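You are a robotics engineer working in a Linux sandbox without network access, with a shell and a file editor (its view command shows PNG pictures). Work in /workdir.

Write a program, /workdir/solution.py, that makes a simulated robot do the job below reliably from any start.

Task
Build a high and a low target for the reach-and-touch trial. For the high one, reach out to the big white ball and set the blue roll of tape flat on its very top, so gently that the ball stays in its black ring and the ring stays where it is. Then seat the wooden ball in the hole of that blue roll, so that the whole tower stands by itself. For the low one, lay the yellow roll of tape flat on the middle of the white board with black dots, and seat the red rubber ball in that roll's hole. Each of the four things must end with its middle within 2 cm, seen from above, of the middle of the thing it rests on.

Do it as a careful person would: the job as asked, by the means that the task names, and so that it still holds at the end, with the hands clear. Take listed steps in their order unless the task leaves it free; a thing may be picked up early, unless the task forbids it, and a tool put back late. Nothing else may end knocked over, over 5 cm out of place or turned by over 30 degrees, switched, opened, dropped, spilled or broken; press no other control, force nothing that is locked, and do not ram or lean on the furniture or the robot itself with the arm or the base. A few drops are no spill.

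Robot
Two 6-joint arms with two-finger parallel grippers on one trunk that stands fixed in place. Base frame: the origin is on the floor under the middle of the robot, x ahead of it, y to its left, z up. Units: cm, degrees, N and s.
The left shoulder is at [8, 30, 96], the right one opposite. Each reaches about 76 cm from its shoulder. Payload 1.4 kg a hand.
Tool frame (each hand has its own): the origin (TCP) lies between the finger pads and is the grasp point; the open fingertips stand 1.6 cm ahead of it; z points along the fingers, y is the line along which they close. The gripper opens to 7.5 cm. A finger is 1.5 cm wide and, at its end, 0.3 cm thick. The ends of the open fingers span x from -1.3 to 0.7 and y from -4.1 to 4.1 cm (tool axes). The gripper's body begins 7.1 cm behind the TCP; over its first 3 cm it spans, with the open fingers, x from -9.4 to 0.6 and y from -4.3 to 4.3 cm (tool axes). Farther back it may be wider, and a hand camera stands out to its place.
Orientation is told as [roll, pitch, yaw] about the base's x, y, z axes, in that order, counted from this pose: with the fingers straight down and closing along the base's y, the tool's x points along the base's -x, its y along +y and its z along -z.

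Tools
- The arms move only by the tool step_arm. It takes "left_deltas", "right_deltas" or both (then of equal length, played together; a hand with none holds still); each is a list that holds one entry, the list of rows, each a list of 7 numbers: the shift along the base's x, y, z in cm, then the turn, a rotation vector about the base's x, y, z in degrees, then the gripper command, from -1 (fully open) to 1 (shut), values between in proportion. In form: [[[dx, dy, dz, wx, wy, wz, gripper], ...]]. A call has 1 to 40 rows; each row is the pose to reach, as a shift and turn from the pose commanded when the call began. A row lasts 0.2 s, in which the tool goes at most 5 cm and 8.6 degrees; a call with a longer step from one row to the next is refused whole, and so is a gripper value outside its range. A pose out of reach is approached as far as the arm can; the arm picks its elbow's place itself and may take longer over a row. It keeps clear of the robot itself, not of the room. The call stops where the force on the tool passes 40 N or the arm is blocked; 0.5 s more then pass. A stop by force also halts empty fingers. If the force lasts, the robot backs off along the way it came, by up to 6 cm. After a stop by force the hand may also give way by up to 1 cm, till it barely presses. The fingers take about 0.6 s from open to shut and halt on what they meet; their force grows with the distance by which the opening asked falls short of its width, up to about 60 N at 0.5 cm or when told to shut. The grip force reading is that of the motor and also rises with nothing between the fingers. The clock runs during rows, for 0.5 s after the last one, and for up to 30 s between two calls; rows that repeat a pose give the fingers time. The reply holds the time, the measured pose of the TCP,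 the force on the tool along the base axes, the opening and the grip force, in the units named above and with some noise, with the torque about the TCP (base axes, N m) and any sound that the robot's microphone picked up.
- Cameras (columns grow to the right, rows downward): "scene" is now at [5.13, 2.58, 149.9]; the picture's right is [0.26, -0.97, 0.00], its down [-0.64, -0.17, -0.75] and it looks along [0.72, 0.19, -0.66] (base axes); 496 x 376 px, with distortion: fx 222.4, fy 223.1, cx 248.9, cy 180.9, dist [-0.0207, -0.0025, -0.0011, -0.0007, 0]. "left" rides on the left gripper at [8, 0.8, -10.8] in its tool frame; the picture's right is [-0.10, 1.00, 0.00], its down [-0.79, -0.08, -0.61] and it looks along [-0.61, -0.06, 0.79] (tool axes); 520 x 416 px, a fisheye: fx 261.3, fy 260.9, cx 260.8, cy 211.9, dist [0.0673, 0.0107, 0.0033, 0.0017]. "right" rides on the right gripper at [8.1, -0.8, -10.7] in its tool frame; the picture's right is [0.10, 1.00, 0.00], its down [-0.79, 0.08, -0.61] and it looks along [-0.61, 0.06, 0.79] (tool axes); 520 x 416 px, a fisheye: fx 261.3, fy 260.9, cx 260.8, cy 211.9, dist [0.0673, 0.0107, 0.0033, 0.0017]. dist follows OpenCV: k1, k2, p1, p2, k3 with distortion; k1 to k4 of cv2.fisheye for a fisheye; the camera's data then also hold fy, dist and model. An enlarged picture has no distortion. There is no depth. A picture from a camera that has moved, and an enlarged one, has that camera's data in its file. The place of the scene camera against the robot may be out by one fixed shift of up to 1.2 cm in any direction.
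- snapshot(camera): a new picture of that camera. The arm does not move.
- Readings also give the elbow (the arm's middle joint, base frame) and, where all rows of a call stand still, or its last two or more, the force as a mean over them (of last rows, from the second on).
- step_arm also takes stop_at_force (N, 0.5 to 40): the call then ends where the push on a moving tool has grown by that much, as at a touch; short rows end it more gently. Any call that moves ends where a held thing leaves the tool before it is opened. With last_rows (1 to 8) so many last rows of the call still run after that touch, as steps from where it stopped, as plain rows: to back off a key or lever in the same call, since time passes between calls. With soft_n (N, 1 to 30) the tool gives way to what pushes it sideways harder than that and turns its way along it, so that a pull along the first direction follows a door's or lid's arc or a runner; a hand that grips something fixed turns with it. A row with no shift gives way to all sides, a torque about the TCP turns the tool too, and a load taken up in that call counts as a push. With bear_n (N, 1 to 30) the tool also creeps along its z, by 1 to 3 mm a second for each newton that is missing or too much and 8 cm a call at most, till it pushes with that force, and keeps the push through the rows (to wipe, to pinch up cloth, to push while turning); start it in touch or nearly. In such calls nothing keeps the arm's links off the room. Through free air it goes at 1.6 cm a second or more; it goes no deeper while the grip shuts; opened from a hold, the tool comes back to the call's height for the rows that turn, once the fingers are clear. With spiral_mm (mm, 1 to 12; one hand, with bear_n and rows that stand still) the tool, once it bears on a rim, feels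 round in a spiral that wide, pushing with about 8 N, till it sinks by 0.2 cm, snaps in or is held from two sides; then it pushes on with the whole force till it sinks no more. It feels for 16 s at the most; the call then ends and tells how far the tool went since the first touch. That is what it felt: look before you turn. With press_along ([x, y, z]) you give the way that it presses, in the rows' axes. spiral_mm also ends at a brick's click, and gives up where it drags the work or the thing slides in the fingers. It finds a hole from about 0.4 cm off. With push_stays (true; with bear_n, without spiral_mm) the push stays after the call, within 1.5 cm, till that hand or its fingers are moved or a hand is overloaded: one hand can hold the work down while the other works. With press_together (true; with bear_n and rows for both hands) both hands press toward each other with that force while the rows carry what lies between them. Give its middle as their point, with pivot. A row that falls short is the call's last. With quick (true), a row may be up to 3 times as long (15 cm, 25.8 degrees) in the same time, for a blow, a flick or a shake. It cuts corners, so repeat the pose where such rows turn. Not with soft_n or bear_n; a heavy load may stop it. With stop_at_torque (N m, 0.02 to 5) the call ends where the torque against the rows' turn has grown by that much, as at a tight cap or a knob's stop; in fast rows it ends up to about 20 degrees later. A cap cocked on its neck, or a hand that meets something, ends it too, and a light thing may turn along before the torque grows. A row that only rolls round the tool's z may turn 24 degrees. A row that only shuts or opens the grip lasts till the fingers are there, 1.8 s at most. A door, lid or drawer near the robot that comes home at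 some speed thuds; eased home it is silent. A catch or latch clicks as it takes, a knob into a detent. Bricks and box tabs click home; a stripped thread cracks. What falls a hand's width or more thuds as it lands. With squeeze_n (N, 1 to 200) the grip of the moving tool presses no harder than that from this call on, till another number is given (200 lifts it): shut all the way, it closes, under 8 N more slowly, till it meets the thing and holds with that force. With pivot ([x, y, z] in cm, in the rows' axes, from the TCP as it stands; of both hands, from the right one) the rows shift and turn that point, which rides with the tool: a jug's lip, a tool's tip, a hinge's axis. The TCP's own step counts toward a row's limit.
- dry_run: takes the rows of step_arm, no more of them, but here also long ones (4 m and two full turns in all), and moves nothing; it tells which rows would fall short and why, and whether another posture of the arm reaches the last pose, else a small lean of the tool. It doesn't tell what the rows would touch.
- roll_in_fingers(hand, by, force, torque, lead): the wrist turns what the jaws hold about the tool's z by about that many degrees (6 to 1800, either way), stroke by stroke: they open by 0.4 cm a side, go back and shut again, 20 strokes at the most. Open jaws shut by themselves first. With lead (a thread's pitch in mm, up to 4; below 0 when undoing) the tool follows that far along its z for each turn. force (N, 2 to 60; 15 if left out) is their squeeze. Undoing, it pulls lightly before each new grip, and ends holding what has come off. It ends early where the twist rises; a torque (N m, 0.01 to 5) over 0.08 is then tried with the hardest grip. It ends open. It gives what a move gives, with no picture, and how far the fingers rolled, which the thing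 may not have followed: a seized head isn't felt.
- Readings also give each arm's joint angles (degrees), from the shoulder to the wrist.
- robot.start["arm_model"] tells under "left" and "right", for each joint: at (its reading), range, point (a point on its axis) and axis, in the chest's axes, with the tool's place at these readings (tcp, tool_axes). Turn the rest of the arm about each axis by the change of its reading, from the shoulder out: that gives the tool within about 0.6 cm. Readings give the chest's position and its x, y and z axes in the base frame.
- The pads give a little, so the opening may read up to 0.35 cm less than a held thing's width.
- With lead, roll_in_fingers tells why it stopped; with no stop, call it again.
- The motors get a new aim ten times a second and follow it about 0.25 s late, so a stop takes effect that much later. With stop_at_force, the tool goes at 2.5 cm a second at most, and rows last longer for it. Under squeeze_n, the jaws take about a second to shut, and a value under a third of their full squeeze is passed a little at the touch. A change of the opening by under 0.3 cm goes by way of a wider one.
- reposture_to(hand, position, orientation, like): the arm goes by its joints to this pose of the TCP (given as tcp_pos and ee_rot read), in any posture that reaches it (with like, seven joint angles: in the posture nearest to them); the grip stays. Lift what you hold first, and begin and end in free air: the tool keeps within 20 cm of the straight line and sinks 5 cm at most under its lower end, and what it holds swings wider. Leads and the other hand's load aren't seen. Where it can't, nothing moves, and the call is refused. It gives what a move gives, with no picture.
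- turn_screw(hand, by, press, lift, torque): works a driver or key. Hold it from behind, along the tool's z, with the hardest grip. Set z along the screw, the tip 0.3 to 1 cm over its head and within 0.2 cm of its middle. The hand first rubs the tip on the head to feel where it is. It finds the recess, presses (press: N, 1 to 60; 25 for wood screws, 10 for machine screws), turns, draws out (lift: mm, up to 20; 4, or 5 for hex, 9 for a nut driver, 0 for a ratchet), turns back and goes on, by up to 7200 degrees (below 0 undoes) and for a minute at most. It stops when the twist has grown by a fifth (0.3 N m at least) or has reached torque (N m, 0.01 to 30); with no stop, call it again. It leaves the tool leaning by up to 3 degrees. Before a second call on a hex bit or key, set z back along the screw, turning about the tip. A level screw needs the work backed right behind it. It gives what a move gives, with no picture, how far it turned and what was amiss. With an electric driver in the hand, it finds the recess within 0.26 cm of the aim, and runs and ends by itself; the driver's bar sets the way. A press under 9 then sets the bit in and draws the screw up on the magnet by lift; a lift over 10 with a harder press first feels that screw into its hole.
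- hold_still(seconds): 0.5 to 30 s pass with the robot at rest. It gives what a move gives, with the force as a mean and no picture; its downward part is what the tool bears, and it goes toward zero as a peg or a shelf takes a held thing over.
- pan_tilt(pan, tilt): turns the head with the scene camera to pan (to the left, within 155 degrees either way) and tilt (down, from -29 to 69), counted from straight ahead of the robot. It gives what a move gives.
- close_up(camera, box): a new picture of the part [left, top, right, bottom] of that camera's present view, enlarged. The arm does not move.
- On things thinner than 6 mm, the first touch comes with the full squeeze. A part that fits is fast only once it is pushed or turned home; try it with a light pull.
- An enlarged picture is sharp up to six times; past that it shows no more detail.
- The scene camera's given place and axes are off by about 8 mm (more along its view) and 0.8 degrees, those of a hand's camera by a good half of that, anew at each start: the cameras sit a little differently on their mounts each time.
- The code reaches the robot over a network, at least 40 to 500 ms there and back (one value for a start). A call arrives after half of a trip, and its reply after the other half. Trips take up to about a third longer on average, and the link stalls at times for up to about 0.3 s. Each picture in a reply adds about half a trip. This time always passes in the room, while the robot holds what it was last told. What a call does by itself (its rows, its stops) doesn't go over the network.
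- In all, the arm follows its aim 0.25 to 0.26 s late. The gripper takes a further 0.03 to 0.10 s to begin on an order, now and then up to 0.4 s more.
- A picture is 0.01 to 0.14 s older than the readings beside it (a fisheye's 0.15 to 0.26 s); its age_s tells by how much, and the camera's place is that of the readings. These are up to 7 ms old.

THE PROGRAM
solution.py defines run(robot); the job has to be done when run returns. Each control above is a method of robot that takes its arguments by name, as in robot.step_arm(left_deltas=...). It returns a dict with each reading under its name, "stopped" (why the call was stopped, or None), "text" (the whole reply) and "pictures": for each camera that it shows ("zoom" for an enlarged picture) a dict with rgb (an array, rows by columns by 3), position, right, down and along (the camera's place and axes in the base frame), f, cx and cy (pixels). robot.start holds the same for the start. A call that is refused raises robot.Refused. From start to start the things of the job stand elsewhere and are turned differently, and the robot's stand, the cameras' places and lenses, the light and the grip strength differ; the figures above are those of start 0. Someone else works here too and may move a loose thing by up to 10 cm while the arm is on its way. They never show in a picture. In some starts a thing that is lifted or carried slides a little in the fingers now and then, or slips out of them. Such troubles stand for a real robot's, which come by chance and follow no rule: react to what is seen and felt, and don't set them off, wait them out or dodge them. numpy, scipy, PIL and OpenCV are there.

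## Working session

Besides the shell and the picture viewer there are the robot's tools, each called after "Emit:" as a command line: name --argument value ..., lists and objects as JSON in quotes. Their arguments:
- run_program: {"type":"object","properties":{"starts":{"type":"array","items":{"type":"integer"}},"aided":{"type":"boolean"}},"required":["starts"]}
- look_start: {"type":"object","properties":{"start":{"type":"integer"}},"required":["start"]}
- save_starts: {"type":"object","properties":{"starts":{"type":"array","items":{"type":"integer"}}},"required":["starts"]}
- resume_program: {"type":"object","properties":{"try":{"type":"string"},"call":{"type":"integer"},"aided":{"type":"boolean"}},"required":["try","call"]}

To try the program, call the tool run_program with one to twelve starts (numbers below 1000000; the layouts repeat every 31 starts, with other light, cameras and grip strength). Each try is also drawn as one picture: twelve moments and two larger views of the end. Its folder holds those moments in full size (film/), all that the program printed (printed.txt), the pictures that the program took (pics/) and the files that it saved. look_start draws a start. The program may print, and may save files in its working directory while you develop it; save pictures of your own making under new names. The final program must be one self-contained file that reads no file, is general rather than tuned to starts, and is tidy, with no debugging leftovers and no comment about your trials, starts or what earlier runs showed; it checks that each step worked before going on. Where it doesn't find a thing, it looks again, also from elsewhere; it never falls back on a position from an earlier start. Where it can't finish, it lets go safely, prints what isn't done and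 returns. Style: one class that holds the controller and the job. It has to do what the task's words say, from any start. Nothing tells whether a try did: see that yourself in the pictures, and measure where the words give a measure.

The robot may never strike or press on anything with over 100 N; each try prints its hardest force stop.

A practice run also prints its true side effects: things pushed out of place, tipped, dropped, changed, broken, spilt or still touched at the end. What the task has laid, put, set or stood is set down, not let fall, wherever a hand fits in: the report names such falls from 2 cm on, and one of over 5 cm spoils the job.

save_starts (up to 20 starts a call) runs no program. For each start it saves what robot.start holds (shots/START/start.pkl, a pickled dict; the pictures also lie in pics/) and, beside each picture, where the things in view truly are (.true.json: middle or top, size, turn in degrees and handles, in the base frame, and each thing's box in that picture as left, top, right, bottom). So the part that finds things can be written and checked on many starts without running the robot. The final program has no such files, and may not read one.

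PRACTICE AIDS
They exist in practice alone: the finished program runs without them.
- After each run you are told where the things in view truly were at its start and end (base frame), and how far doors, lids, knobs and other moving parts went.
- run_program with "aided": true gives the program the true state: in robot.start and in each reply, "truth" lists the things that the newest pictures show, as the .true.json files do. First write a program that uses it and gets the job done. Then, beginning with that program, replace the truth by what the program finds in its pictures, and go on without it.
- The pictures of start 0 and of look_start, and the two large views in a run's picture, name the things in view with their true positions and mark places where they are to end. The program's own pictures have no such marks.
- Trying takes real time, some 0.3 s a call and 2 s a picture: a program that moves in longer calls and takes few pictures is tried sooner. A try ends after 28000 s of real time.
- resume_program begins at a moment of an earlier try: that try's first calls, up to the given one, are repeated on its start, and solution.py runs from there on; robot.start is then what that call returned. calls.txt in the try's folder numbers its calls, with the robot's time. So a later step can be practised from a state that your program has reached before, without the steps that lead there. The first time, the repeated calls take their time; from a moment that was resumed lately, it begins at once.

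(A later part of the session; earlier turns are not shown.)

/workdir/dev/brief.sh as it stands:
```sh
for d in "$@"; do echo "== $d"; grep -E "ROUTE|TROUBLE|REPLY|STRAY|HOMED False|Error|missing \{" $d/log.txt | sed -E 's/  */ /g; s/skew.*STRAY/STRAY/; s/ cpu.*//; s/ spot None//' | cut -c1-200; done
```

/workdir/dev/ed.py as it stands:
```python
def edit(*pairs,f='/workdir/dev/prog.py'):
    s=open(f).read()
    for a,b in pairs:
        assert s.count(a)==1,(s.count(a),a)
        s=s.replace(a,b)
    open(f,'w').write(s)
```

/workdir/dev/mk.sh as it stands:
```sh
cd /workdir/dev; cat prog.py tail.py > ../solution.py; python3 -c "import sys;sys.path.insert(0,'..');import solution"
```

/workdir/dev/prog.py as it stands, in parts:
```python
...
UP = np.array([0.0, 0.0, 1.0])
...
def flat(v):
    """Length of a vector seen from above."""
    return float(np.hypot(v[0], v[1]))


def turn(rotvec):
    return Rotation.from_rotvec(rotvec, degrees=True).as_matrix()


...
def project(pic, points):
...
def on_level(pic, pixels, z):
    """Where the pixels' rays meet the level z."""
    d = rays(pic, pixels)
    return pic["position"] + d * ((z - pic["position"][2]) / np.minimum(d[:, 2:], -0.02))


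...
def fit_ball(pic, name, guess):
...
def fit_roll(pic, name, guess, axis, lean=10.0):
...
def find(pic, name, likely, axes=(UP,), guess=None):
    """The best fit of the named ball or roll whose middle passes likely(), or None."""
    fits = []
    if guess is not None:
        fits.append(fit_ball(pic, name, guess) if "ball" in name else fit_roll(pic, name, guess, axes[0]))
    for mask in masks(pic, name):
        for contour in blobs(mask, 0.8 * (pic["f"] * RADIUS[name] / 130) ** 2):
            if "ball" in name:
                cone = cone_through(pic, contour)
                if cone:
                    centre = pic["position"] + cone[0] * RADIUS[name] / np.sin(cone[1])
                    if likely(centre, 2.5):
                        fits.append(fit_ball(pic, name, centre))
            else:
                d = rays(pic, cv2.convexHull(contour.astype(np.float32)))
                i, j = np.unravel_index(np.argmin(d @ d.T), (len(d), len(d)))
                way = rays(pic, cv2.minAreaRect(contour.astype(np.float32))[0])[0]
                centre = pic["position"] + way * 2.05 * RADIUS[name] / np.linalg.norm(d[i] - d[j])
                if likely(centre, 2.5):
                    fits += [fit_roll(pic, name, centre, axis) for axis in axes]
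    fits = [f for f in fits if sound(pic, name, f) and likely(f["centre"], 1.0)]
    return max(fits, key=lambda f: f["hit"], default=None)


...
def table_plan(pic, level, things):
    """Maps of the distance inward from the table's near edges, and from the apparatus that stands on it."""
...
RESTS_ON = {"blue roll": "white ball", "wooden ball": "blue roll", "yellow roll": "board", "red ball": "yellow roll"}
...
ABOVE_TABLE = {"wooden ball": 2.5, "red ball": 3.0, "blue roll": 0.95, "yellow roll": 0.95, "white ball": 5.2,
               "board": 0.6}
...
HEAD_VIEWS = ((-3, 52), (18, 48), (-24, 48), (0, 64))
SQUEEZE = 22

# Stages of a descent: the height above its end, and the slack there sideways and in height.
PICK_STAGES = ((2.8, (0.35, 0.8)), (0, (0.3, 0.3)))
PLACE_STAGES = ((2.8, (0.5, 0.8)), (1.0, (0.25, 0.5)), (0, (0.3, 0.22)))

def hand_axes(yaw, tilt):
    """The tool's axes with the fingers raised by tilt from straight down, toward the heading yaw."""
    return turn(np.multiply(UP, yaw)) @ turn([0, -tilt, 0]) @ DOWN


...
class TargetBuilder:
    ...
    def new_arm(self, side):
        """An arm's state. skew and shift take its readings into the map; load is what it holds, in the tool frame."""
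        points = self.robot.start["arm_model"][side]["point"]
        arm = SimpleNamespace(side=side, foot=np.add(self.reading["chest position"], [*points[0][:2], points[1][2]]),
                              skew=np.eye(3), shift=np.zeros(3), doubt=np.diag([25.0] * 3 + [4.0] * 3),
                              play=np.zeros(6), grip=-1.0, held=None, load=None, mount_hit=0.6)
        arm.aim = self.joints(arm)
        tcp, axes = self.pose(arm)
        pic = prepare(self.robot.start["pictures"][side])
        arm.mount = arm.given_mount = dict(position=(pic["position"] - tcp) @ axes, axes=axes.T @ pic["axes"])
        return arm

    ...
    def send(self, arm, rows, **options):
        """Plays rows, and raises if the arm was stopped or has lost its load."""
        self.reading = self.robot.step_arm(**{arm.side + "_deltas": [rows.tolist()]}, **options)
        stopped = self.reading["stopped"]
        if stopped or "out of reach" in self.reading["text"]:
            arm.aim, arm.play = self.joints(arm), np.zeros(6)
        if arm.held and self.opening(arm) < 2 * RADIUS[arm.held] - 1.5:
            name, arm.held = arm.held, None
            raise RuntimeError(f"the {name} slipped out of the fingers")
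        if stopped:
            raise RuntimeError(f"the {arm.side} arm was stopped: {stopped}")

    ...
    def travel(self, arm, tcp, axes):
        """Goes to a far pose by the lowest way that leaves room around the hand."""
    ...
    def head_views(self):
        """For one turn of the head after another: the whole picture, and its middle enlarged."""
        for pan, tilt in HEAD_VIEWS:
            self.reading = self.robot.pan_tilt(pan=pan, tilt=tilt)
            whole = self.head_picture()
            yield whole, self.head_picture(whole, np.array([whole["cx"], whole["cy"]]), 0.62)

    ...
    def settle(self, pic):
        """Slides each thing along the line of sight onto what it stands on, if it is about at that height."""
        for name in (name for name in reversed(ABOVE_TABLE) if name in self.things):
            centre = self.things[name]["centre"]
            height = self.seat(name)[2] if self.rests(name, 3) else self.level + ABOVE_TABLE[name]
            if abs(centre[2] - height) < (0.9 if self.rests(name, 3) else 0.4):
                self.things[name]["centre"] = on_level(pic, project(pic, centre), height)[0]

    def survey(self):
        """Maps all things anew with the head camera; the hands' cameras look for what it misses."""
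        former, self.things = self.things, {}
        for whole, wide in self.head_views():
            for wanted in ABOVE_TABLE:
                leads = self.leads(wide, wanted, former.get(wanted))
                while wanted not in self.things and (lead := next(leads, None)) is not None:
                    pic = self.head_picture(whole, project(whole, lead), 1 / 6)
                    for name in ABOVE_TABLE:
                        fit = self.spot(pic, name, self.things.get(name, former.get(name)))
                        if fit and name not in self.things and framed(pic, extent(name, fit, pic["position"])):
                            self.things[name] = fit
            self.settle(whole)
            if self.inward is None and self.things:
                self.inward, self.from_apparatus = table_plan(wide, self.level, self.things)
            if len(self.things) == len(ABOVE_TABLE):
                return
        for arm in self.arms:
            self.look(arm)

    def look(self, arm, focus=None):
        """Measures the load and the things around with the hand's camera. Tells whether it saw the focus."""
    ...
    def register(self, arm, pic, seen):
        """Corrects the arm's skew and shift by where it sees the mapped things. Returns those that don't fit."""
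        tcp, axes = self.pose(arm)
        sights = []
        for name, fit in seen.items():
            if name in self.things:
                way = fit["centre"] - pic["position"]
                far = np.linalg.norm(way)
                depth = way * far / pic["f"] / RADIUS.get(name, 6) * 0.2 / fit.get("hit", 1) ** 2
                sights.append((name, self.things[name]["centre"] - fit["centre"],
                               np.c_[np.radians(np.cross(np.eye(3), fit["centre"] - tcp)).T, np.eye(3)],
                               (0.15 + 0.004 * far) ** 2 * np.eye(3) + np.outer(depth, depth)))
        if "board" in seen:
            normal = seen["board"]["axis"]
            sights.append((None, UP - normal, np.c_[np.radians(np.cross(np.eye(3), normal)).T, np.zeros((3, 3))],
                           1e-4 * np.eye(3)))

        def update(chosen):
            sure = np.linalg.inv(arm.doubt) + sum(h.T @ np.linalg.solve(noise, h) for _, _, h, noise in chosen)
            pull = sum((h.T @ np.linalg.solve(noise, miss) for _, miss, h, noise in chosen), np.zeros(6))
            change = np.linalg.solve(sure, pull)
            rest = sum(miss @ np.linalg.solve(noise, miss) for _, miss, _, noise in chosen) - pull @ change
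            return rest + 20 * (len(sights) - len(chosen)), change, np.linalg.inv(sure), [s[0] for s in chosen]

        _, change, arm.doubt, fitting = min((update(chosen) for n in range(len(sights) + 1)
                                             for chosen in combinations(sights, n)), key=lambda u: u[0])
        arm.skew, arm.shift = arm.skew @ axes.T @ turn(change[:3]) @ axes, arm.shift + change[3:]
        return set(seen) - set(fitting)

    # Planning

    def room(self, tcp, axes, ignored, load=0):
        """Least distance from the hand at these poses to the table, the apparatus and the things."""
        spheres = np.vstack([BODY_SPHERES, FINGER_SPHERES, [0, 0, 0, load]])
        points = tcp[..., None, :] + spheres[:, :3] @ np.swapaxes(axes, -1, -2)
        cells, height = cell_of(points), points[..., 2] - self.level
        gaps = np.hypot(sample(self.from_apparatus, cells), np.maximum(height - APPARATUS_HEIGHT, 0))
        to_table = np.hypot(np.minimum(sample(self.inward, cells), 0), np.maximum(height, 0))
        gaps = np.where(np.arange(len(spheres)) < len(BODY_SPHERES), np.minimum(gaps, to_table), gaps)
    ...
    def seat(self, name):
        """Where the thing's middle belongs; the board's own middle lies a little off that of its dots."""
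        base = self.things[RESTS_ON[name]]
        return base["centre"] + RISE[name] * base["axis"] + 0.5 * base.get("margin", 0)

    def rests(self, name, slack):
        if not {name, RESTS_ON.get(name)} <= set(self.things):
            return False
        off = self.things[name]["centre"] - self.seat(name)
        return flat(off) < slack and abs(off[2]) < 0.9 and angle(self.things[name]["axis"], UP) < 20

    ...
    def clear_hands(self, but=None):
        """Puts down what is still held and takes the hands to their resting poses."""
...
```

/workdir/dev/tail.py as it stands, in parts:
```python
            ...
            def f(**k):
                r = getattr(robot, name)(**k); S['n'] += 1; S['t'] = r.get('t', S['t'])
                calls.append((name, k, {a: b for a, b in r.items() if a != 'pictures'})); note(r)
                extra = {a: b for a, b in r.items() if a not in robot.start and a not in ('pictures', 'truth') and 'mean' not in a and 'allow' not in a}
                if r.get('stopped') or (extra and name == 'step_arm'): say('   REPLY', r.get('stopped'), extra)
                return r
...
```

View /workdir/pics/a.png

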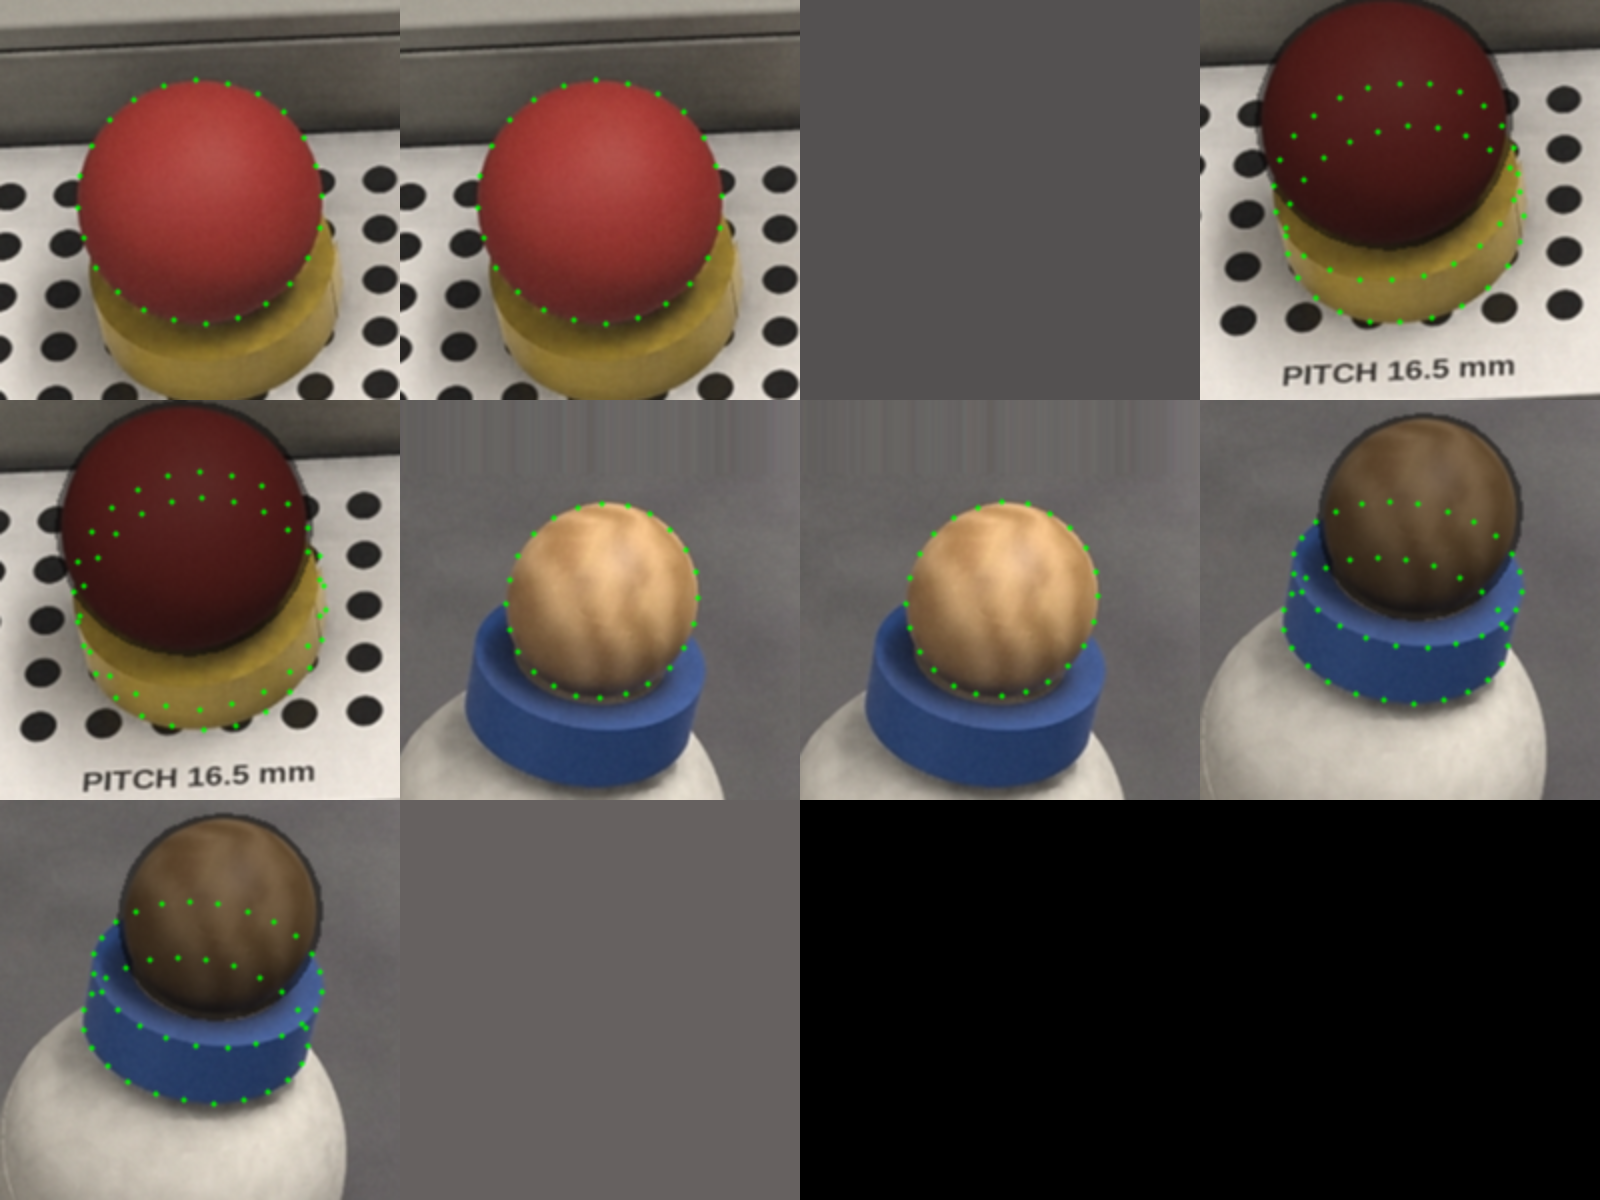

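```bash
cd /workdir/dev && cp prog.py old/prog_009.py && cat > /tmp/e.py <<'E'
import sys; sys.path.insert(0,'/workdir/dev')
from ed import edit
edit(
('''    fits = []
    if guess is not None:
        fits.append(fit_ball(pic, name, guess) if "ball" in name else fit_roll(pic, name, guess, axes[0]))
''','''    fits = []
    if guess is not None:
        fit = fit_ball(pic, name, guess) if "ball" in name else fit_roll(pic, name, guess, axes[0])
        fits.append(dict(fit, favour=0.15))
'''),
('''    return max(fits, key=lambda f: f["hit"], default=None)''',
 '''    return max(fits, key=lambda f: 1.5 * f["hit"] - 0.5 * f["seen"] + f.get("favour", 0), default=None)'''),
('''SQUEEZE = 22
''','''SQUEEZE = 22

# Variances of a hand's turn (degrees) and place (cm) against the map before its camera has seen anything.
FIRST_DOUBT = np.diag([25.0] * 3 + [4.0] * 3)
'''),
('''doubt=np.diag([25.0] * 3 + [4.0] * 3),
                              play=np.zeros(6), grip''','''doubt=FIRST_DOUBT, play=np.zeros(6),
                              grip'''),
('''        self.reading = self.robot.step_arm(**{arm.side + "_deltas": [rows.tolist()]}, **options)
''','''        try:
            self.reading = self.robot.step_arm(**{arm.side + "_deltas": [rows.tolist()]}, **options)
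        except self.robot.Refused as refusal:
            raise RuntimeError(f"a move was refused: {refusal}") from refusal
'''),
('''            centre = self.things[name]["centre"]
            height = self.seat(name)[2] if self.rests(name, 3) else self.level + ABOVE_TABLE[name]
            if abs(centre[2] - height) < (0.9 if self.rests(name, 3) else 0.4):
                self.things[name]["centre"] = on_level(pic, project(pic, centre), height)[0]
''','''            fit = self.things[name]
            pixel = project(pic, fit["centre"])
            if RESTS_ON.get(name) in self.things:
                seated = on_level(pic, pixel, self.seat(name)[2])[0]
                if flat(seated - self.seat(name)) < 2 and abs(seated - fit["centre"])[2] < 2.2:
                    fit["centre"] = seated
                    continue
            lying = on_level(pic, pixel, self.level + ABOVE_TABLE[name])[0]
            if -2 < (fit["centre"] - lying)[2] < (0.4 if name in RESTS_ON else 2):
                fit["centre"] = lying
'''),
('''            if self.inward is None and self.things:
                self.inward, self.from_apparatus = table_plan(wide, self.level, self.things)
''',''),
('''RADIUS.get(name, 6) * 0.2 / fit''','''RADIUS.get(name, 6) * 0.35 / fit'''),
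('''        def update(chosen):
            sure = np.linalg.inv(arm.doubt) + sum''','''        def update(chosen, doubt, penalty):
            sure = np.linalg.inv(doubt) + sum'''),
('''            return rest + 20 * (len(sights) - len(chosen)), change, np.linalg.inv(sure), [s[0] for s in chosen]

        _, change, arm.doubt, fitting = min((update(chosen) for n in range(len(sights) + 1)
                                             for chosen in combinations(sights, n)), key=lambda u: u[0])
        arm.skew, arm.shift = arm.skew @ axes.T @ turn(change[:3]) @ axes, arm.shift + change[3:]
''','''            return rest + penalty - 20 * len(chosen), change, np.linalg.inv(sure), [sight[0] for sight in chosen]

        updates = [update(chosen, *belief) for belief in ((arm.doubt, 0), (FIRST_DOUBT, 25))
                   for count in range(len(sights) + 1) for chosen in combinations(sights, count)]
        _, change, arm.doubt, fitting = min(updates, key=lambda candidate: candidate[0])
        arm.skew, arm.shift = arm.skew @ turn(change[:3] @ axes), arm.shift + change[3:]
'''),
('''    # Planning
''','''    def calibrate(self, arm):
        """Shows the hand's camera the board and the things around it from near by, to learn where the hand truly is."""
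        yaw, board = -30 * np.sign(arm.foot[1]), self.things["board"]["centre"]
        for back in (8, 4):
            self.travel(arm, board + turn(UP * yaw) @ [-back, 0, 13], hand_axes(yaw, 30))
            if self.look(arm, "board"):
                return

    # Planning
'''),
('''        for arm in self.arms:
            self.look(arm)
        tries =''','''        self.inward, self.from_apparatus = table_plan(next(self.head_views())[1], self.level, self.things)
        for arm in self.arms:
            self.clear_hands(but=arm)
            self.calibrate(arm)
        tries ='''),
)
E
python3 /tmp/e.py && sh mk.sh
```

```text
(no output)
```

Emit:
run_program --starts '[13,1,2,10,11,12]' --aided true

```text
start 13: the program ran to its end; ended at 262 s after 173 calls; force stops 0; side effects: none; picture: runs/010_start13/film.png
truly, at the start (base frame, cm): insulating tape middle [61.5, -5.7, 85.9], turned -68.0 degrees; white ball middle [66.0, -17.0, 90.2], turned -90.0 degrees; wooden ball middle [40.0, -2.0, 87.5], turned -90.0 degrees; insulating tape middle [49.2, 21.9, 85.9], turned 56.0 degrees; dot calibration board middle [49.0, 8.0, 85.3], turned -90.0 degrees; red ball middle [37.0, 25.0, 88.0], turned -90.0 degrees; speed dial middle [57.8, 27.0, 91.0], turned to -50.0 degrees (shut -50.0, open 50.0); rubber ball ring middle [66.0, -17.0, 85.7], turned -90.0 degrees; touch meter switch middle [58.3, 12.8, 91.0], turned to 25.0 degrees (shut -25.0, open 25.0); touch probe middle [41.0, 58.9, 86.0], turned -90.0 degrees; zero button middle [57.9, 3.5, 90.9], slid to -0.0 (shut 0.0, open 0.4); turntable platter middle [72.5, 33.2, 90.6], turned to 0.0 degrees (shut 0.0, open 360.0); reset button middle [68.0, 53.5, 89.9], slid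 to -0.0 (shut 0.0, open 0.4)
truly, at the end (base frame, cm): insulating tape middle [66.0, -17.0, 95.9], turned -91.0 degrees; white ball middle [66.0, -17.0, 90.2], turned -90.0 degrees; wooden ball middle [66.1, -17.1, 98.6], turned -116.0 degrees; insulating tape middle [49.0, 8.0, 86.5], turned 19.0 degrees; dot calibration board middle [49.0, 7.9, 85.3], turned -90.0 degrees; red ball middle [49.0, 8.0, 89.9], turned -106.0 degrees; turntable switch middle [57.2, 42.0, 90.5], turned to -25.0 degrees (shut -25.0, open 25.0); touch probe middle [41.0, 58.9, 86.0], turned -90.0 degrees; speed dial middle [57.8, 27.0, 91.0], turned to -50.0 degrees (shut -50.0, open 50.0); reset button middle [68.0, 53.5, 89.9], slid to -0.0 (shut 0.0, open 0.4); roll timer switch middle [67.3, 60.5, 90.0], turned to -25.0 degrees (shut -25.0, open 25.0); touch meter switch middle [58.3, 12.8, 91.0], turned to 25.0 degrees (shut -25.0, open 25.0); turntable platter middle [72.5, 33.2, 90.6], turned to 0.0 degrees (shut 0.0, open 360.0)
truly, parts that move: speed dial turns from -50 (shut) to 50 (open) degrees: -50 at the start, -50 to -50 on the way, -50 at the end; touch meter switch turns from -25 (shut) to 25 (open) degrees: 25 at the start, 25 to 25 on the way, 25 at the end; zero button slides from 0 (shut) to 4 (open) mm: -0 at the start, -0 to -0 on the way, -0 at the end; turntable platter turns from 0 (shut) to 360 (open) degrees: 0 at the start, 0 to 0 on the way, 0 at the end; reset button slides from 0 (shut) to 4 (open) mm: -0 at the start, -0 to -0 on the way, -0 at the end; roll timer switch turns from -25 (shut) to 25 (open) degrees: -25 at the start, -25 to -25 on the way, -25 at the end; turntable switch turns from -25 (shut) to 25 (open) degrees: -25 at the start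, -25 to -25 on the way, -25 at the end; touch meter cup slides from -1 (shut) to 6 (open) mm: 0 at the start, 0 to 0 on the way, 0 at the end

start 1: the program ran to its end; ended at 273 s after 139 calls; force stops 0; side effects: none; picture: runs/010_start1/film.png
truly, at the start (base frame, cm): insulating tape middle [50.3, -16.1, 85.9], turned -152.0 degrees; white ball middle [71.0, -22.0, 90.2], turned -90.0 degrees; wooden ball middle [45.0, -7.0, 87.5], turned -90.0 degrees; insulating tape middle [51.0, 20.1, 85.9], turned 68.0 degrees; dot calibration board middle [54.0, 3.0, 85.3], turned -90.0 degrees; red ball middle [42.0, 20.0, 88.0], turned -90.0 degrees; speed dial middle [62.8, 22.0, 91.0], turned to -50.0 degrees (shut -50.0, open 50.0); touch probe middle [46.0, 53.9, 86.0], turned -90.0 degrees; touch meter switch middle [63.3, 7.8, 91.0], turned to 25.0 degrees (shut -25.0, open 25.0); rubber ball ring middle [71.0, -22.0, 85.7], turned -90.0 degrees; zero button middle [62.9, -1.5, 90.9], slid to -0.0 (shut 0.0, open 0.4); turntable platter middle [77.5, 28.2, 90.6], turned to 0.0 degrees (shut 0.0, open 360.0); reset button middle [73.0, 48.5, 89.9], slid to -0.0 (shut 0.0, open 0.4); roll timer switch middle [72.3, 55.5, 90.0], turned to -25.0 degrees (shut -25.0, open 25.0)
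truly, at the end (base frame, cm): insulating tape middle [70.9, -22.0, 95.9], turned -167.0 degrees; white ball middle [71.0, -22.0, 90.2], turned -90.0 degrees; wooden ball middle [70.8, -22.0, 98.6], turned -108.0 degrees; insulating tape middle [54.0, 2.8, 86.5], turned 61.0 degrees; dot calibration board middle [53.9, 2.7, 85.3], turned -90.0 degrees; red ball middle [54.0, 2.8, 89.9], turned -105.0 degrees; touch probe middle [46.0, 53.9, 86.0], turned -90.0 degrees; speed dial middle [62.8, 22.0, 91.0], turned to -50.0 degrees (shut -50.0, open 50.0); reset button middle [73.0, 48.5, 89.9], slid to -0.0 (shut 0.0, open 0.4)
truly, parts that move: speed dial turns from -50 (shut) to 50 (open) degrees: -50 at the start, -50 to -50 on the way, -50 at the end; touch meter switch turns from -25 (shut) to 25 (open) degrees: 25 at the start, 25 to 25 on the way, 25 at the end; zero button slides from 0 (shut) to 4 (open) mm: -0 at the start, -0 to -0 on the way, -0 at the end; turntable platter turns from 0 (shut) to 360 (open) degrees: 0 at the start, 0 to 0 on the way, 0 at the end; reset button slides from 0 (shut) to 4 (open) mm: -0 at the start, -0 to -0 on the way, -0 at the end; roll timer switch turns from -25 (shut) to 25 (open) degrees: -25 at the start, -25 to -25 on the way, -25 at the end; turntable switch turns from -25 (shut) to 25 (open) degrees: -25 at the start, -25 to -25 on the way, -25 at the end; touch meter cup slides from -1 (shut) to 6 (open) mm: 0 at the start, 0 to 0 on the way, 0 at the end

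start 2: the program ran to its end; ended at 304 s after 171 calls; force stops 0; side effects: none; picture: runs/010_start2/film.png
truly, at the start (base frame, cm): insulating tape middle [60.2, -12.4, 85.9], turned -74.0 degrees; white ball middle [71.0, -22.0, 90.2], turned -90.0 degrees; wooden ball middle [45.0, -7.0, 87.5], turned -90.0 degrees; insulating tape middle [42.6, 11.3, 85.9], turned -18.0 degrees; dot calibration board middle [54.0, 3.0, 85.3], turned -90.0 degrees; red ball middle [42.0, 20.0, 88.0], turned -90.0 degrees; turntable switch middle [62.2, 37.0, 90.5], turned to -25.0 degrees (shut -25.0, open 25.0); speed dial middle [62.8, 22.0, 91.0], turned to -50.0 degrees (shut -50.0, open 50.0); touch probe middle [46.0, 53.9, 86.0], turned -90.0 degrees; rubber ball ring middle [71.0, -22.0, 85.7], turned -90.0 degrees; touch meter switch middle [63.3, 7.8, 91.0], turned to 25.0 degrees (shut -25.0, open 25.0); zero button middle [62.9, -1.5, 90.9], slid to -0.0 (shut 0.0, open 0.4); turntable platter middle [77.5, 28.2, 90.6], turned to 0.0 degrees (shut 0.0, open 360.0); reset button middle [73.0, 48.5, 89.9], slid to -0.0 (shut 0.0, open 0.4); roll timer switch middle [72.3, 55.5, 90.0], turned to -25.0 degrees (shut -25.0, open 25.0)
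truly, at the end (base frame, cm): insulating tape middle [71.0, -22.0, 95.9], turned -90.0 degrees; white ball middle [71.0, -22.0, 90.2], turned -90.0 degrees; wooden ball middle [71.0, -22.0, 98.6], turned -107.0 degrees; insulating tape middle [54.2, 2.8, 86.5], turned -33.0 degrees; dot calibration board middle [54.0, 3.0, 85.3], turned -90.0 degrees; red ball middle [54.2, 2.8, 89.9], turned -105.0 degrees; touch probe middle [46.0, 53.9, 86.0], turned -90.0 degrees; turntable switch middle [62.2, 37.0, 90.5], turned to -25.0 degrees (shut -25.0, open 25.0); speed dial middle [62.8, 22.0, 91.0], turned to -50.0 degrees (shut -50.0, open 50.0); reset button middle [73.0, 48.5, 89.9], slid to -0.0 (shut 0.0, open 0.4); roll timer switch middle [72.3, 55.5, 90.0], turned to -25.0 degrees (shut -25.0, open 25.0)
truly, parts that move: turntable switch turns from -25 (shut) to 25 (open) degrees: -25 at the start, -25 to -25 on the way, -25 at the end; speed dial turns from -50 (shut) to 50 (open) degrees: -50 at the start, -50 to -50 on the way, -50 at the end; touch meter switch turns from -25 (shut) to 25 (open) degrees: 25 at the start, 25 to 25 on the way, 25 at the end; zero button slides from 0 (shut) to 4 (open) mm: -0 at the start, -0 to -0 on the way, -0 at the end; turntable platter turns from 0 (shut) to 360 (open) degrees: 0 at the start, 0 to 0 on the way, 0 at the end; reset button slides from 0 (shut) to 4 (open) mm: -0 at the start, -0 to -0 on the way, -0 at the end; roll timer switch turns from -25 (shut) to 25 (open) degrees: -25 at the start, -25 to -25 on the way, -25 at the end; touch meter cup slides from -1 (shut) to 6 (open) mm: 0 at the start, 0 to 0 on the way, 0 at the end

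start 10: the program ran to its end; ended at 230 s after 145 calls; force stops 0; side effects: none; picture: runs/010_start10/film.png
truly, at the start (base frame, cm): insulating tape middle [55.4, -16.1, 85.9], turned -107.0 degrees; white ball middle [71.0, -22.0, 90.2], turned -90.0 degrees; wooden ball middle [45.0, -7.0, 87.5], turned -90.0 degrees; insulating tape middle [54.8, 16.9, 85.9], turned 114.0 degrees; dot calibration board middle [54.0, 3.0, 85.3], turned -90.0 degrees; red ball middle [42.0, 20.0, 88.0], turned -90.0 degrees; turntable switch middle [62.2, 37.0, 90.5], turned to -25.0 degrees (shut -25.0, open 25.0); speed dial middle [62.8, 22.0, 91.0], turned to -50.0 degrees (shut -50.0, open 50.0); touch probe middle [46.0, 53.9, 86.0], turned -90.0 degrees; rubber ball ring middle [71.0, -22.0, 85.7], turned -90.0 degrees; touch meter switch middle [63.3, 7.8, 91.0], turned to 25.0 degrees (shut -25.0, open 25.0); zero button middle [62.9, -1.5, 90.9], slid to -0.0 (shut 0.0, open 0.4); turntable platter middle [77.5, 28.2, 90.6], turned to 0.0 degrees (shut 0.0, open 360.0); reset button middle [73.0, 48.5, 89.9], slid to -0.0 (shut 0.0, open 0.4); roll timer switch middle [72.3, 55.5, 90.0], turned to -25.0 degrees (shut -25.0, open 25.0)
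truly, at the end (base frame, cm): insulating tape middle [71.1, -21.8, 95.9], turned -148.0 degrees; white ball middle [71.0, -22.0, 90.2], turned -90.0 degrees; wooden ball middle [71.2, -21.8, 98.6], turned -111.0 degrees; insulating tape middle [54.3, 2.7, 86.5], turned 69.0 degrees; dot calibration board middle [54.0, 3.0, 85.3], turned -90.0 degrees; red ball middle [54.3, 2.7, 89.9], turned -106.0 degrees; touch probe middle [46.0, 53.9, 86.0], turned -90.0 degrees; turntable switch middle [62.2, 37.0, 90.5], turned to -25.0 degrees (shut -25.0, open 25.0); speed dial middle [62.8, 22.0, 91.0], turned to -50.0 degrees (shut -50.0, open 50.0); reset button middle [73.0, 48.5, 89.9], slid to -0.0 (shut 0.0, open 0.4); roll timer switch middle [72.3, 55.5, 90.0], turned to -25.0 degrees (shut -25.0, open 25.0)
truly, parts that move: turntable switch turns from -25 (shut) to 25 (open) degrees: -25 at the start, -25 to -25 on the way, -25 at the end; speed dial turns from -50 (shut) to 50 (open) degrees: -50 at the start, -50 to -50 on the way, -50 at the end; touch meter switch turns from -25 (shut) to 25 (open) degrees: 25 at the start, 25 to 25 on the way, 25 at the end; zero button slides from 0 (shut) to 4 (open) mm: -0 at the start, -0 to -0 on the way, -0 at the end; turntable platter turns from 0 (shut) to 360 (open) degrees: 0 at the start, 0 to 0 on the way, 0 at the end; reset button slides from 0 (shut) to 4 (open) mm: -0 at the start, -0 to -0 on the way, -0 at the end; roll timer switch turns from -25 (shut) to 25 (open) degrees: -25 at the start, -25 to -25 on the way, -25 at the end; touch meter cup slides from -1 (shut) to 6 (open) mm: 0 at the start, 0 to 0 on the way, 0 at the end

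start 11: the program ran to its end; ended at 227 s after 141 calls; force stops 0; side effects: none; picture: runs/010_start11/film.png
truly, at the start (base frame, cm): insulating tape middle [56.5, -20.4, 85.9], turned 149.0 degrees; white ball middle [71.0, -22.0, 90.2], turned -90.0 degrees; wooden ball middle [45.0, -7.0, 87.5], turned -90.0 degrees; insulating tape middle [50.5, 24.1, 85.9], turned -92.0 degrees; dot calibration board middle [54.0, 3.0, 85.3], turned -90.0 degrees; red ball middle [42.0, 20.0, 88.0], turned -90.0 degrees; speed dial middle [62.8, 22.0, 91.0], turned to -50.0 degrees (shut -50.0, open 50.0); touch probe middle [46.0, 53.9, 86.0], turned -90.0 degrees; rubber ball ring middle [71.0, -22.0, 85.7], turned -90.0 degrees; touch meter switch middle [63.3, 7.8, 91.0], turned to 25.0 degrees (shut -25.0, open 25.0); zero button middle [62.9, -1.5, 90.9], slid to -0.0 (shut 0.0, open 0.4); turntable platter middle [77.5, 28.2, 90.6], turned to 0.0 degrees (shut 0.0, open 360.0); reset button middle [73.0, 48.5, 89.9], slid to -0.0 (shut 0.0, open 0.4); roll timer switch middle [72.3, 55.5, 90.0], turned to -25.0 degrees (shut -25.0, open 25.0)
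truly, at the end (base frame, cm): insulating tape middle [71.0, -21.9, 95.9], turned 140.0 degrees; white ball middle [71.0, -22.0, 90.2], turned -90.0 degrees; wooden ball middle [71.0, -21.9, 98.6], turned -109.0 degrees; insulating tape middle [54.0, 2.9, 86.5], turned -121.0 degrees; dot calibration board middle [54.0, 3.0, 85.3], turned -90.0 degrees; red ball middle [54.0, 2.9, 89.9], turned -105.0 degrees; touch probe middle [46.0, 53.9, 86.0], turned -90.0 degrees; turntable switch middle [62.2, 37.0, 90.5], turned to -25.0 degrees (shut -25.0, open 25.0); speed dial middle [62.8, 22.0, 91.0], turned to -50.0 degrees (shut -50.0, open 50.0); reset button middle [73.0, 48.5, 89.9], slid to -0.0 (shut 0.0, open 0.4); roll timer switch middle [72.3, 55.5, 90.0], turned to -25.0 degrees (shut -25.0, open 25.0)
truly, parts that move: speed dial turns from -50 (shut) to 50 (open) degrees: -50 at the start, -50 to -50 on the way, -50 at the end; touch meter switch turns from -25 (shut) to 25 (open) degrees: 25 at the start, 25 to 25 on the way, 25 at the end; zero button slides from 0 (shut) to 4 (open) mm: -0 at the start, -0 to -0 on the way, -0 at the end; turntable platter turns from 0 (shut) to 360 (open) degrees: 0 at the start, 0 to 0 on the way, 0 at the end; reset button slides from 0 (shut) to 4 (open) mm: -0 at the start, -0 to -0 on the way, -0 at the end; roll timer switch turns from -25 (shut) to 25 (open) degrees: -25 at the start, -25 to -25 on the way, -25 at the end; turntable switch turns from -25 (shut) to 25 (open) degrees: -25 at the start, -25 to -25 on the way, -25 at the end; touch meter cup slides from -1 (shut) to 6 (open) mm: 0 at the start, 0 to 0 on the way, 0 at the end

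start 12: the program ran to its end; ended at 278 s after 140 calls; force stops 0; side effects: none; picture: runs/010_start12/film.png
truly, at the start (base frame, cm): insulating tape middle [48.4, -12.5, 85.9], turned -108.0 degrees; white ball middle [66.0, -17.0, 90.2], turned -90.0 degrees; wooden ball middle [40.0, -2.0, 87.5], turned -90.0 degrees; insulating tape middle [49.8, 21.1, 85.9], turned -92.0 degrees; dot calibration board middle [49.0, 8.0, 85.3], turned -90.0 degrees; red ball middle [37.0, 25.0, 88.0], turned -90.0 degrees; speed dial middle [57.8, 27.0, 91.0], turned to -50.0 degrees (shut -50.0, open 50.0); turntable switch middle [57.2, 42.0, 90.5], turned to -25.0 degrees (shut -25.0, open 25.0); rubber ball ring middle [66.0, -17.0, 85.7], turned -90.0 degrees; touch meter switch middle [58.3, 12.8, 91.0], turned to 25.0 degrees (shut -25.0, open 25.0); touch probe middle [41.0, 58.9, 86.0], turned -90.0 degrees; zero button middle [57.9, 3.5, 90.9], slid to -0.0 (shut 0.0, open 0.4); turntable platter middle [72.5, 33.2, 90.6], turned to 0.0 degrees (shut 0.0, open 360.0); reset button middle [68.0, 53.5, 89.9], slid to -0.0 (shut 0.0, open 0.4)
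truly, at the end (base frame, cm): insulating tape middle [66.0, -17.1, 95.9], turned -117.0 degrees; white ball middle [66.0, -17.0, 90.2], turned -90.0 degrees; wooden ball middle [66.0, -17.1, 98.6], turned -117.0 degrees; insulating tape middle [49.1, 7.8, 86.5], turned -122.0 degrees; dot calibration board middle [49.0, 8.0, 85.3], turned -90.0 degrees; red ball middle [49.1, 7.8, 89.9], turned -105.0 degrees; turntable switch middle [57.2, 42.0, 90.5], turned to -25.0 degrees (shut -25.0, open 25.0); touch probe middle [41.0, 58.9, 86.0], turned -90.0 degrees; speed dial middle [57.8, 27.0, 91.0], turned to -50.0 degrees (shut -50.0, open 50.0); reset button middle [68.0, 53.5, 89.9], slid to -0.0 (shut 0.0, open 0.4); roll timer switch middle [67.3, 60.5, 90.0], turned to -25.0 degrees (shut -25.0, open 25.0); touch meter switch middle [58.3, 12.8, 91.0], turned to 25.0 degrees (shut -25.0, open 25.0); turntable platter middle [72.5, 33.2, 90.6], turned to 0.0 degrees (shut 0.0, open 360.0); rubber ball ring middle [66.0, -17.0, 85.7], turned -90.0 degrees
truly, parts that move: speed dial turns from -50 (shut) to 50 (open) degrees: -50 at the start, -50 to -50 on the way, -50 at the end; turntable switch turns from -25 (shut) to 25 (open) degrees: -25 at the start, -25 to -25 on the way, -25 at the end; touch meter switch turns from -25 (shut) to 25 (open) degrees: 25 at the start, 25 to 25 on the way, 25 at the end; zero button slides from 0 (shut) to 4 (open) mm: -0 at the start, -0 to -0 on the way, -0 at the end; turntable platter turns from 0 (shut) to 360 (open) degrees: 0 at the start, 0 to 0 on the way, 0 at the end; reset button slides from 0 (shut) to 4 (open) mm: -0 at the start, -0 to -0 on the way, -0 at the end; roll timer switch turns from -25 (shut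) to 25 (open) degrees: -25 at the start, -25 to -25 on the way, -25 at the end; touch meter cup slides from -1 (shut) to 6 (open) mm: 0 at the start, 0 to 0 on the way, 0 at the end
```

```bash
cd /workdir; sh dev/brief.sh runs/010*; grep -h "END cpu" runs/010*/log.txt; grep "TRUE white\|TRUE board" runs/010*/log.txt
```

```text
== runs/010_start1
[22 44s] ROUTE blue roll right yaw 22 tilt 60
[50 94s] ROUTE wooden ball right yaw 30 tilt 30
[84 160s] ROUTE yellow roll left yaw -22 tilt 30
[112 216s] ROUTE red ball left yaw -15 tilt 30
== runs/010_start10
[24 38s] ROUTE blue roll right yaw 45 tilt 55
[34 51s] look right tcp [ 55.37 -17.91 86.35] STRAY {'yellow roll'} 
[58 85s] ROUTE wooden ball right yaw 30 tilt 30
[64 98s] look right tcp [45.1 -8.51 87.45] STRAY {'white ball'} 
[87 134s] ROUTE yellow roll left yaw 15 tilt 30
[117 183s] ROUTE red ball left yaw -15 tilt 30
== runs/010_start11
[23 36s] ROUTE blue roll right yaw 15 tilt 55
[53 81s] ROUTE wooden ball right yaw 30 tilt 30
[84 133s] ROUTE yellow roll left yaw -0 tilt 30
[112 180s] ROUTE red ball left yaw -15 tilt 30
== runs/010_start12
[24 46s] ROUTE blue roll right yaw 22 tilt 50
[53 97s] ROUTE wooden ball right yaw 45 tilt 30
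[55 109s] look right tcp [37.34 -4.69 93.52] STRAY {'white ball'} 
[82 158s] ROUTE yellow roll left yaw 7 tilt 25
[112 217s] ROUTE red ball left yaw -7 tilt 30
== runs/010_start13
[24 36s] ROUTE blue roll right yaw 38 tilt 45 spot [ 56. -18. 84.29]
[56 79s] ROUTE blue roll right yaw 15 tilt 55
[85 122s] ROUTE wooden ball right yaw 45 tilt 30
[118 174s] ROUTE yellow roll left yaw 15 tilt 30
[146 218s] ROUTE red ball left yaw -7 tilt 30
== runs/010_start2
[24 41s] ROUTE blue roll right yaw 22 tilt 35 spot [ 52. -18. 86.65]
[54 87s] ROUTE blue roll right yaw 15 tilt 60
[85 141s] ROUTE wooden ball right yaw 30 tilt 30
[116 198s] ROUTE yellow roll right yaw 53 tilt 35
[144 252s] ROUTE red ball left yaw -15 tilt 30
[139 269s] END cpu 12
[145 229s] END cpu 12
[141 226s] END cpu 12
[140 274s] END cpu 13
[173 261s] END cpu 16
[171 302s] END cpu 16
runs/010_start1/log.txt:[102 202s]    TRUE board [54.4  2.7 85.6] moved [-0.1 -0.3  0. ]
runs/010_start11/log.txt:[72 119s]    TRUE white ball [ 71.  -22.   90.3] moved [0.  0.  0.1]
runs/010_start11/log.txt:[74 121s]    TRUE white ball [ 71.  -22.   90.2] moved [ 0.   0.  -0.1]
runs/010_start13/log.txt:[136 206s]    TRUE board [49.5  7.9 85.6] moved [ 0.  -0.1  0. ]
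```

```bash
cd /workdir && cat > dev/seg.sh <<'E'
# usage: seg.sh run from to
awk -v a=$2 -v b=$3 '{n=substr($1,2)+0} n>=a&&n<=b' /workdir/runs/$1/log.txt | sed -E 's/ +/ /g; s/\[ /[/g; s/ \]/]/g; s/ [0-9]+s\]/]/; s/ mh [0-9.]+//' | cut -c1-200
E
sh dev/seg.sh 010_start1 97 104; echo; sh dev/seg.sh 010_start11 66 75; echo;  sh dev/seg.sh 010_start10 33 35; sh dev/seg.sh 010_start10 64 64;  sh dev/seg.sh 010_start12 55 55
```

```text
[97] look left tcp [54.22 2.29 90.1] skew [-1.52 0.62 -1.16] shift [0.49 -0.71 -0.54] w 6.14 load [0.02 -0.03 0.93] tilt 29.5 side -0.1 hit 1.00
[97] bo[-0. -0.01 0.01]1.00
[98] TRUE yellow roll [53.9 3. 87.5] moved [-0.1 -0.1 -2.1]
[98] reach [54.19 2.24 88.09] err [-0.02 0. -0.04] [-0.1 0.09 0.06] calls 1
[99] look left tcp [54.15 2.24 88.05] skew [-1.56 0.55 -1.14] shift [0.48 -0.71 -0.54] w 6.14 load [0.03 -0.03 0.93] tilt 29.5 side -0.1 hit 1.00
[99] bo[0. 0. 0.]1.00
[100] TRUE yellow roll [54. 3.1 86.7] moved [0.1 0.1 -0.8]
[100] reach [54.2 2.24 87.09] err [0. 0.03 0.13] [0.07 -0.21 0.22] calls 1
[101] look left tcp [54.2 2.27 87.23] skew [-1.56 0.55 -1.14] shift [0.48 -0.71 -0.54] w 6.14 load [0.02 -0.03 0.93] tilt 29.6 side -0.1 hit 0.99
[101] 
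[101] HOMED True [-0.01 -0.03 -0.14]
[102] TRUE yellow roll [53.9 2.9 86.5] moved [-0.1 -0.2 -0.2]
[102] TRUE board [54.4 2.7 85.6] moved [-0.1 -0.3 0.]
[102] GRIP 7.49 0.1 [54.25 2.24 87.08]

[66] look right tcp [72.36 -20.54 100.5] skew [-0.46 2.05 2.44] shift [1.64 1.29 -1.95] w 4.88 load [-0.04 0.02 0.13] tilt -180.0 side 0.0 hit 0.91
[66] bl[-0.01 0. 0.01]1.00
[67] TRUE wooden ball [70.8 -21.9 98.9] moved [0. -0.1 -2.4]
[68] TRUE wooden ball [70.8 -21.9 99.] moved [0. 0. 0.1]
[69] TRUE wooden ball [71. -22. 100.2] moved [0.2 -0.1 1.2]
[70] TRUE wooden ball [70.9 -22. 99.9] moved [-0.1 0. -0.3]
[70] reach [72.41 -20.58 98.78] err [0.02 -0.07 0.31] [0.1 -0.44 -0.1] calls 4
[71] look right tcp [72.42 -20.66 99.1] skew [-0.46 2.05 2.44] shift [1.63 1.28 -1.95] w 4.88 load [-0.02 0.01 0.11] tilt -180.0 side 0.0 hit 0.88
[71] bl[0.01 0.01 -0.]1.00
[72] TRUE blue roll [71. -21.9 95.9] moved [0.1 0. 0.]
[72] TRUE white ball [71. -22. 90.3] moved [0. 0. 0.1]
[72] TRUE wooden ball [71.1 -21.9 98.6] moved [0.2 0.1 -1.3]
[72] reach [72.43 -20.56 97.79] err [0.11 0.1 0.03] [0.13 -0.54 0.21] calls 1
[73] look right tcp [72.51 -20.52 97.81] skew [-0.49 2.01 2.48] shift [1.6 1.22 -1.96] w 4.88 load [-0.01 0. 0.1] tilt -180.0 side 0.0 hit 0.67
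[73] bl[0.04 0.06 0.01]0.78
[73] HOMED True [0.06 0.02 0.]
[74] TRUE white ball [71. -22. 90.2] moved [0. 0. -0.1]
[74] TRUE wooden ball [71. -21.9 98.6] moved [-0.1 0. 0.]
[74] GRIP 7.51 0.1 [72.5 -20.48 97.77]

[33] reach [55.39 -17.93 86.33] err [-0.01 -0.02 0.01] [-0.16 -0.01 -0.08] calls 1
[34] look right tcp [55.37 -17.91 86.35] skew [-1.09 0.15 -2.47] shift [0.25 -1.97 -0.46] w 7.49 STRAY {'yellow roll'} 
[34] bl[0. -0.05 -0.01]0.98 wo[0.03 -0.07 0.]0.78 ye[4.01 14.39 -0.1]0.97
[34] HOMED True [0.02 -0.07 -0.02]
[35] TRUE blue roll [55.3 -16. 86.] moved [-0.1 0.1 0.1]
[35] GRIP 6.11 20.7 [55.37 -17.84 86.23]
[64] look right tcp [45.1 -8.51 87.45] skew [-1.2 0.93 -2.54] shift [0.22 -1.78 -0.71] w 7.49 STRAY {'white ball'} 
[64] wo[0.03 -0.05 -0.02]1.00 re[0.02 -0.1 0.02]1.00 bl[0.76 -0.23 0.1]0.58 wh[9.81 -1.07 -0.54]0.52
[64] HOMED True [0.11 -0.06 -0.13]
[55] look right tcp [37.34 -4.69 93.52] skew [-0.3 0.91 -1.5] shift [0.44 0.26 0.1] w 7.5 STRAY {'white ball'} 
[55] wo[0.02 0.04 -0.05]1.00 re[0.04 0.14 -0.02]0.57 ye[-0.1 -0.11 0.06]0.56 wh[14.47 0.97 -2.89]0.54
```

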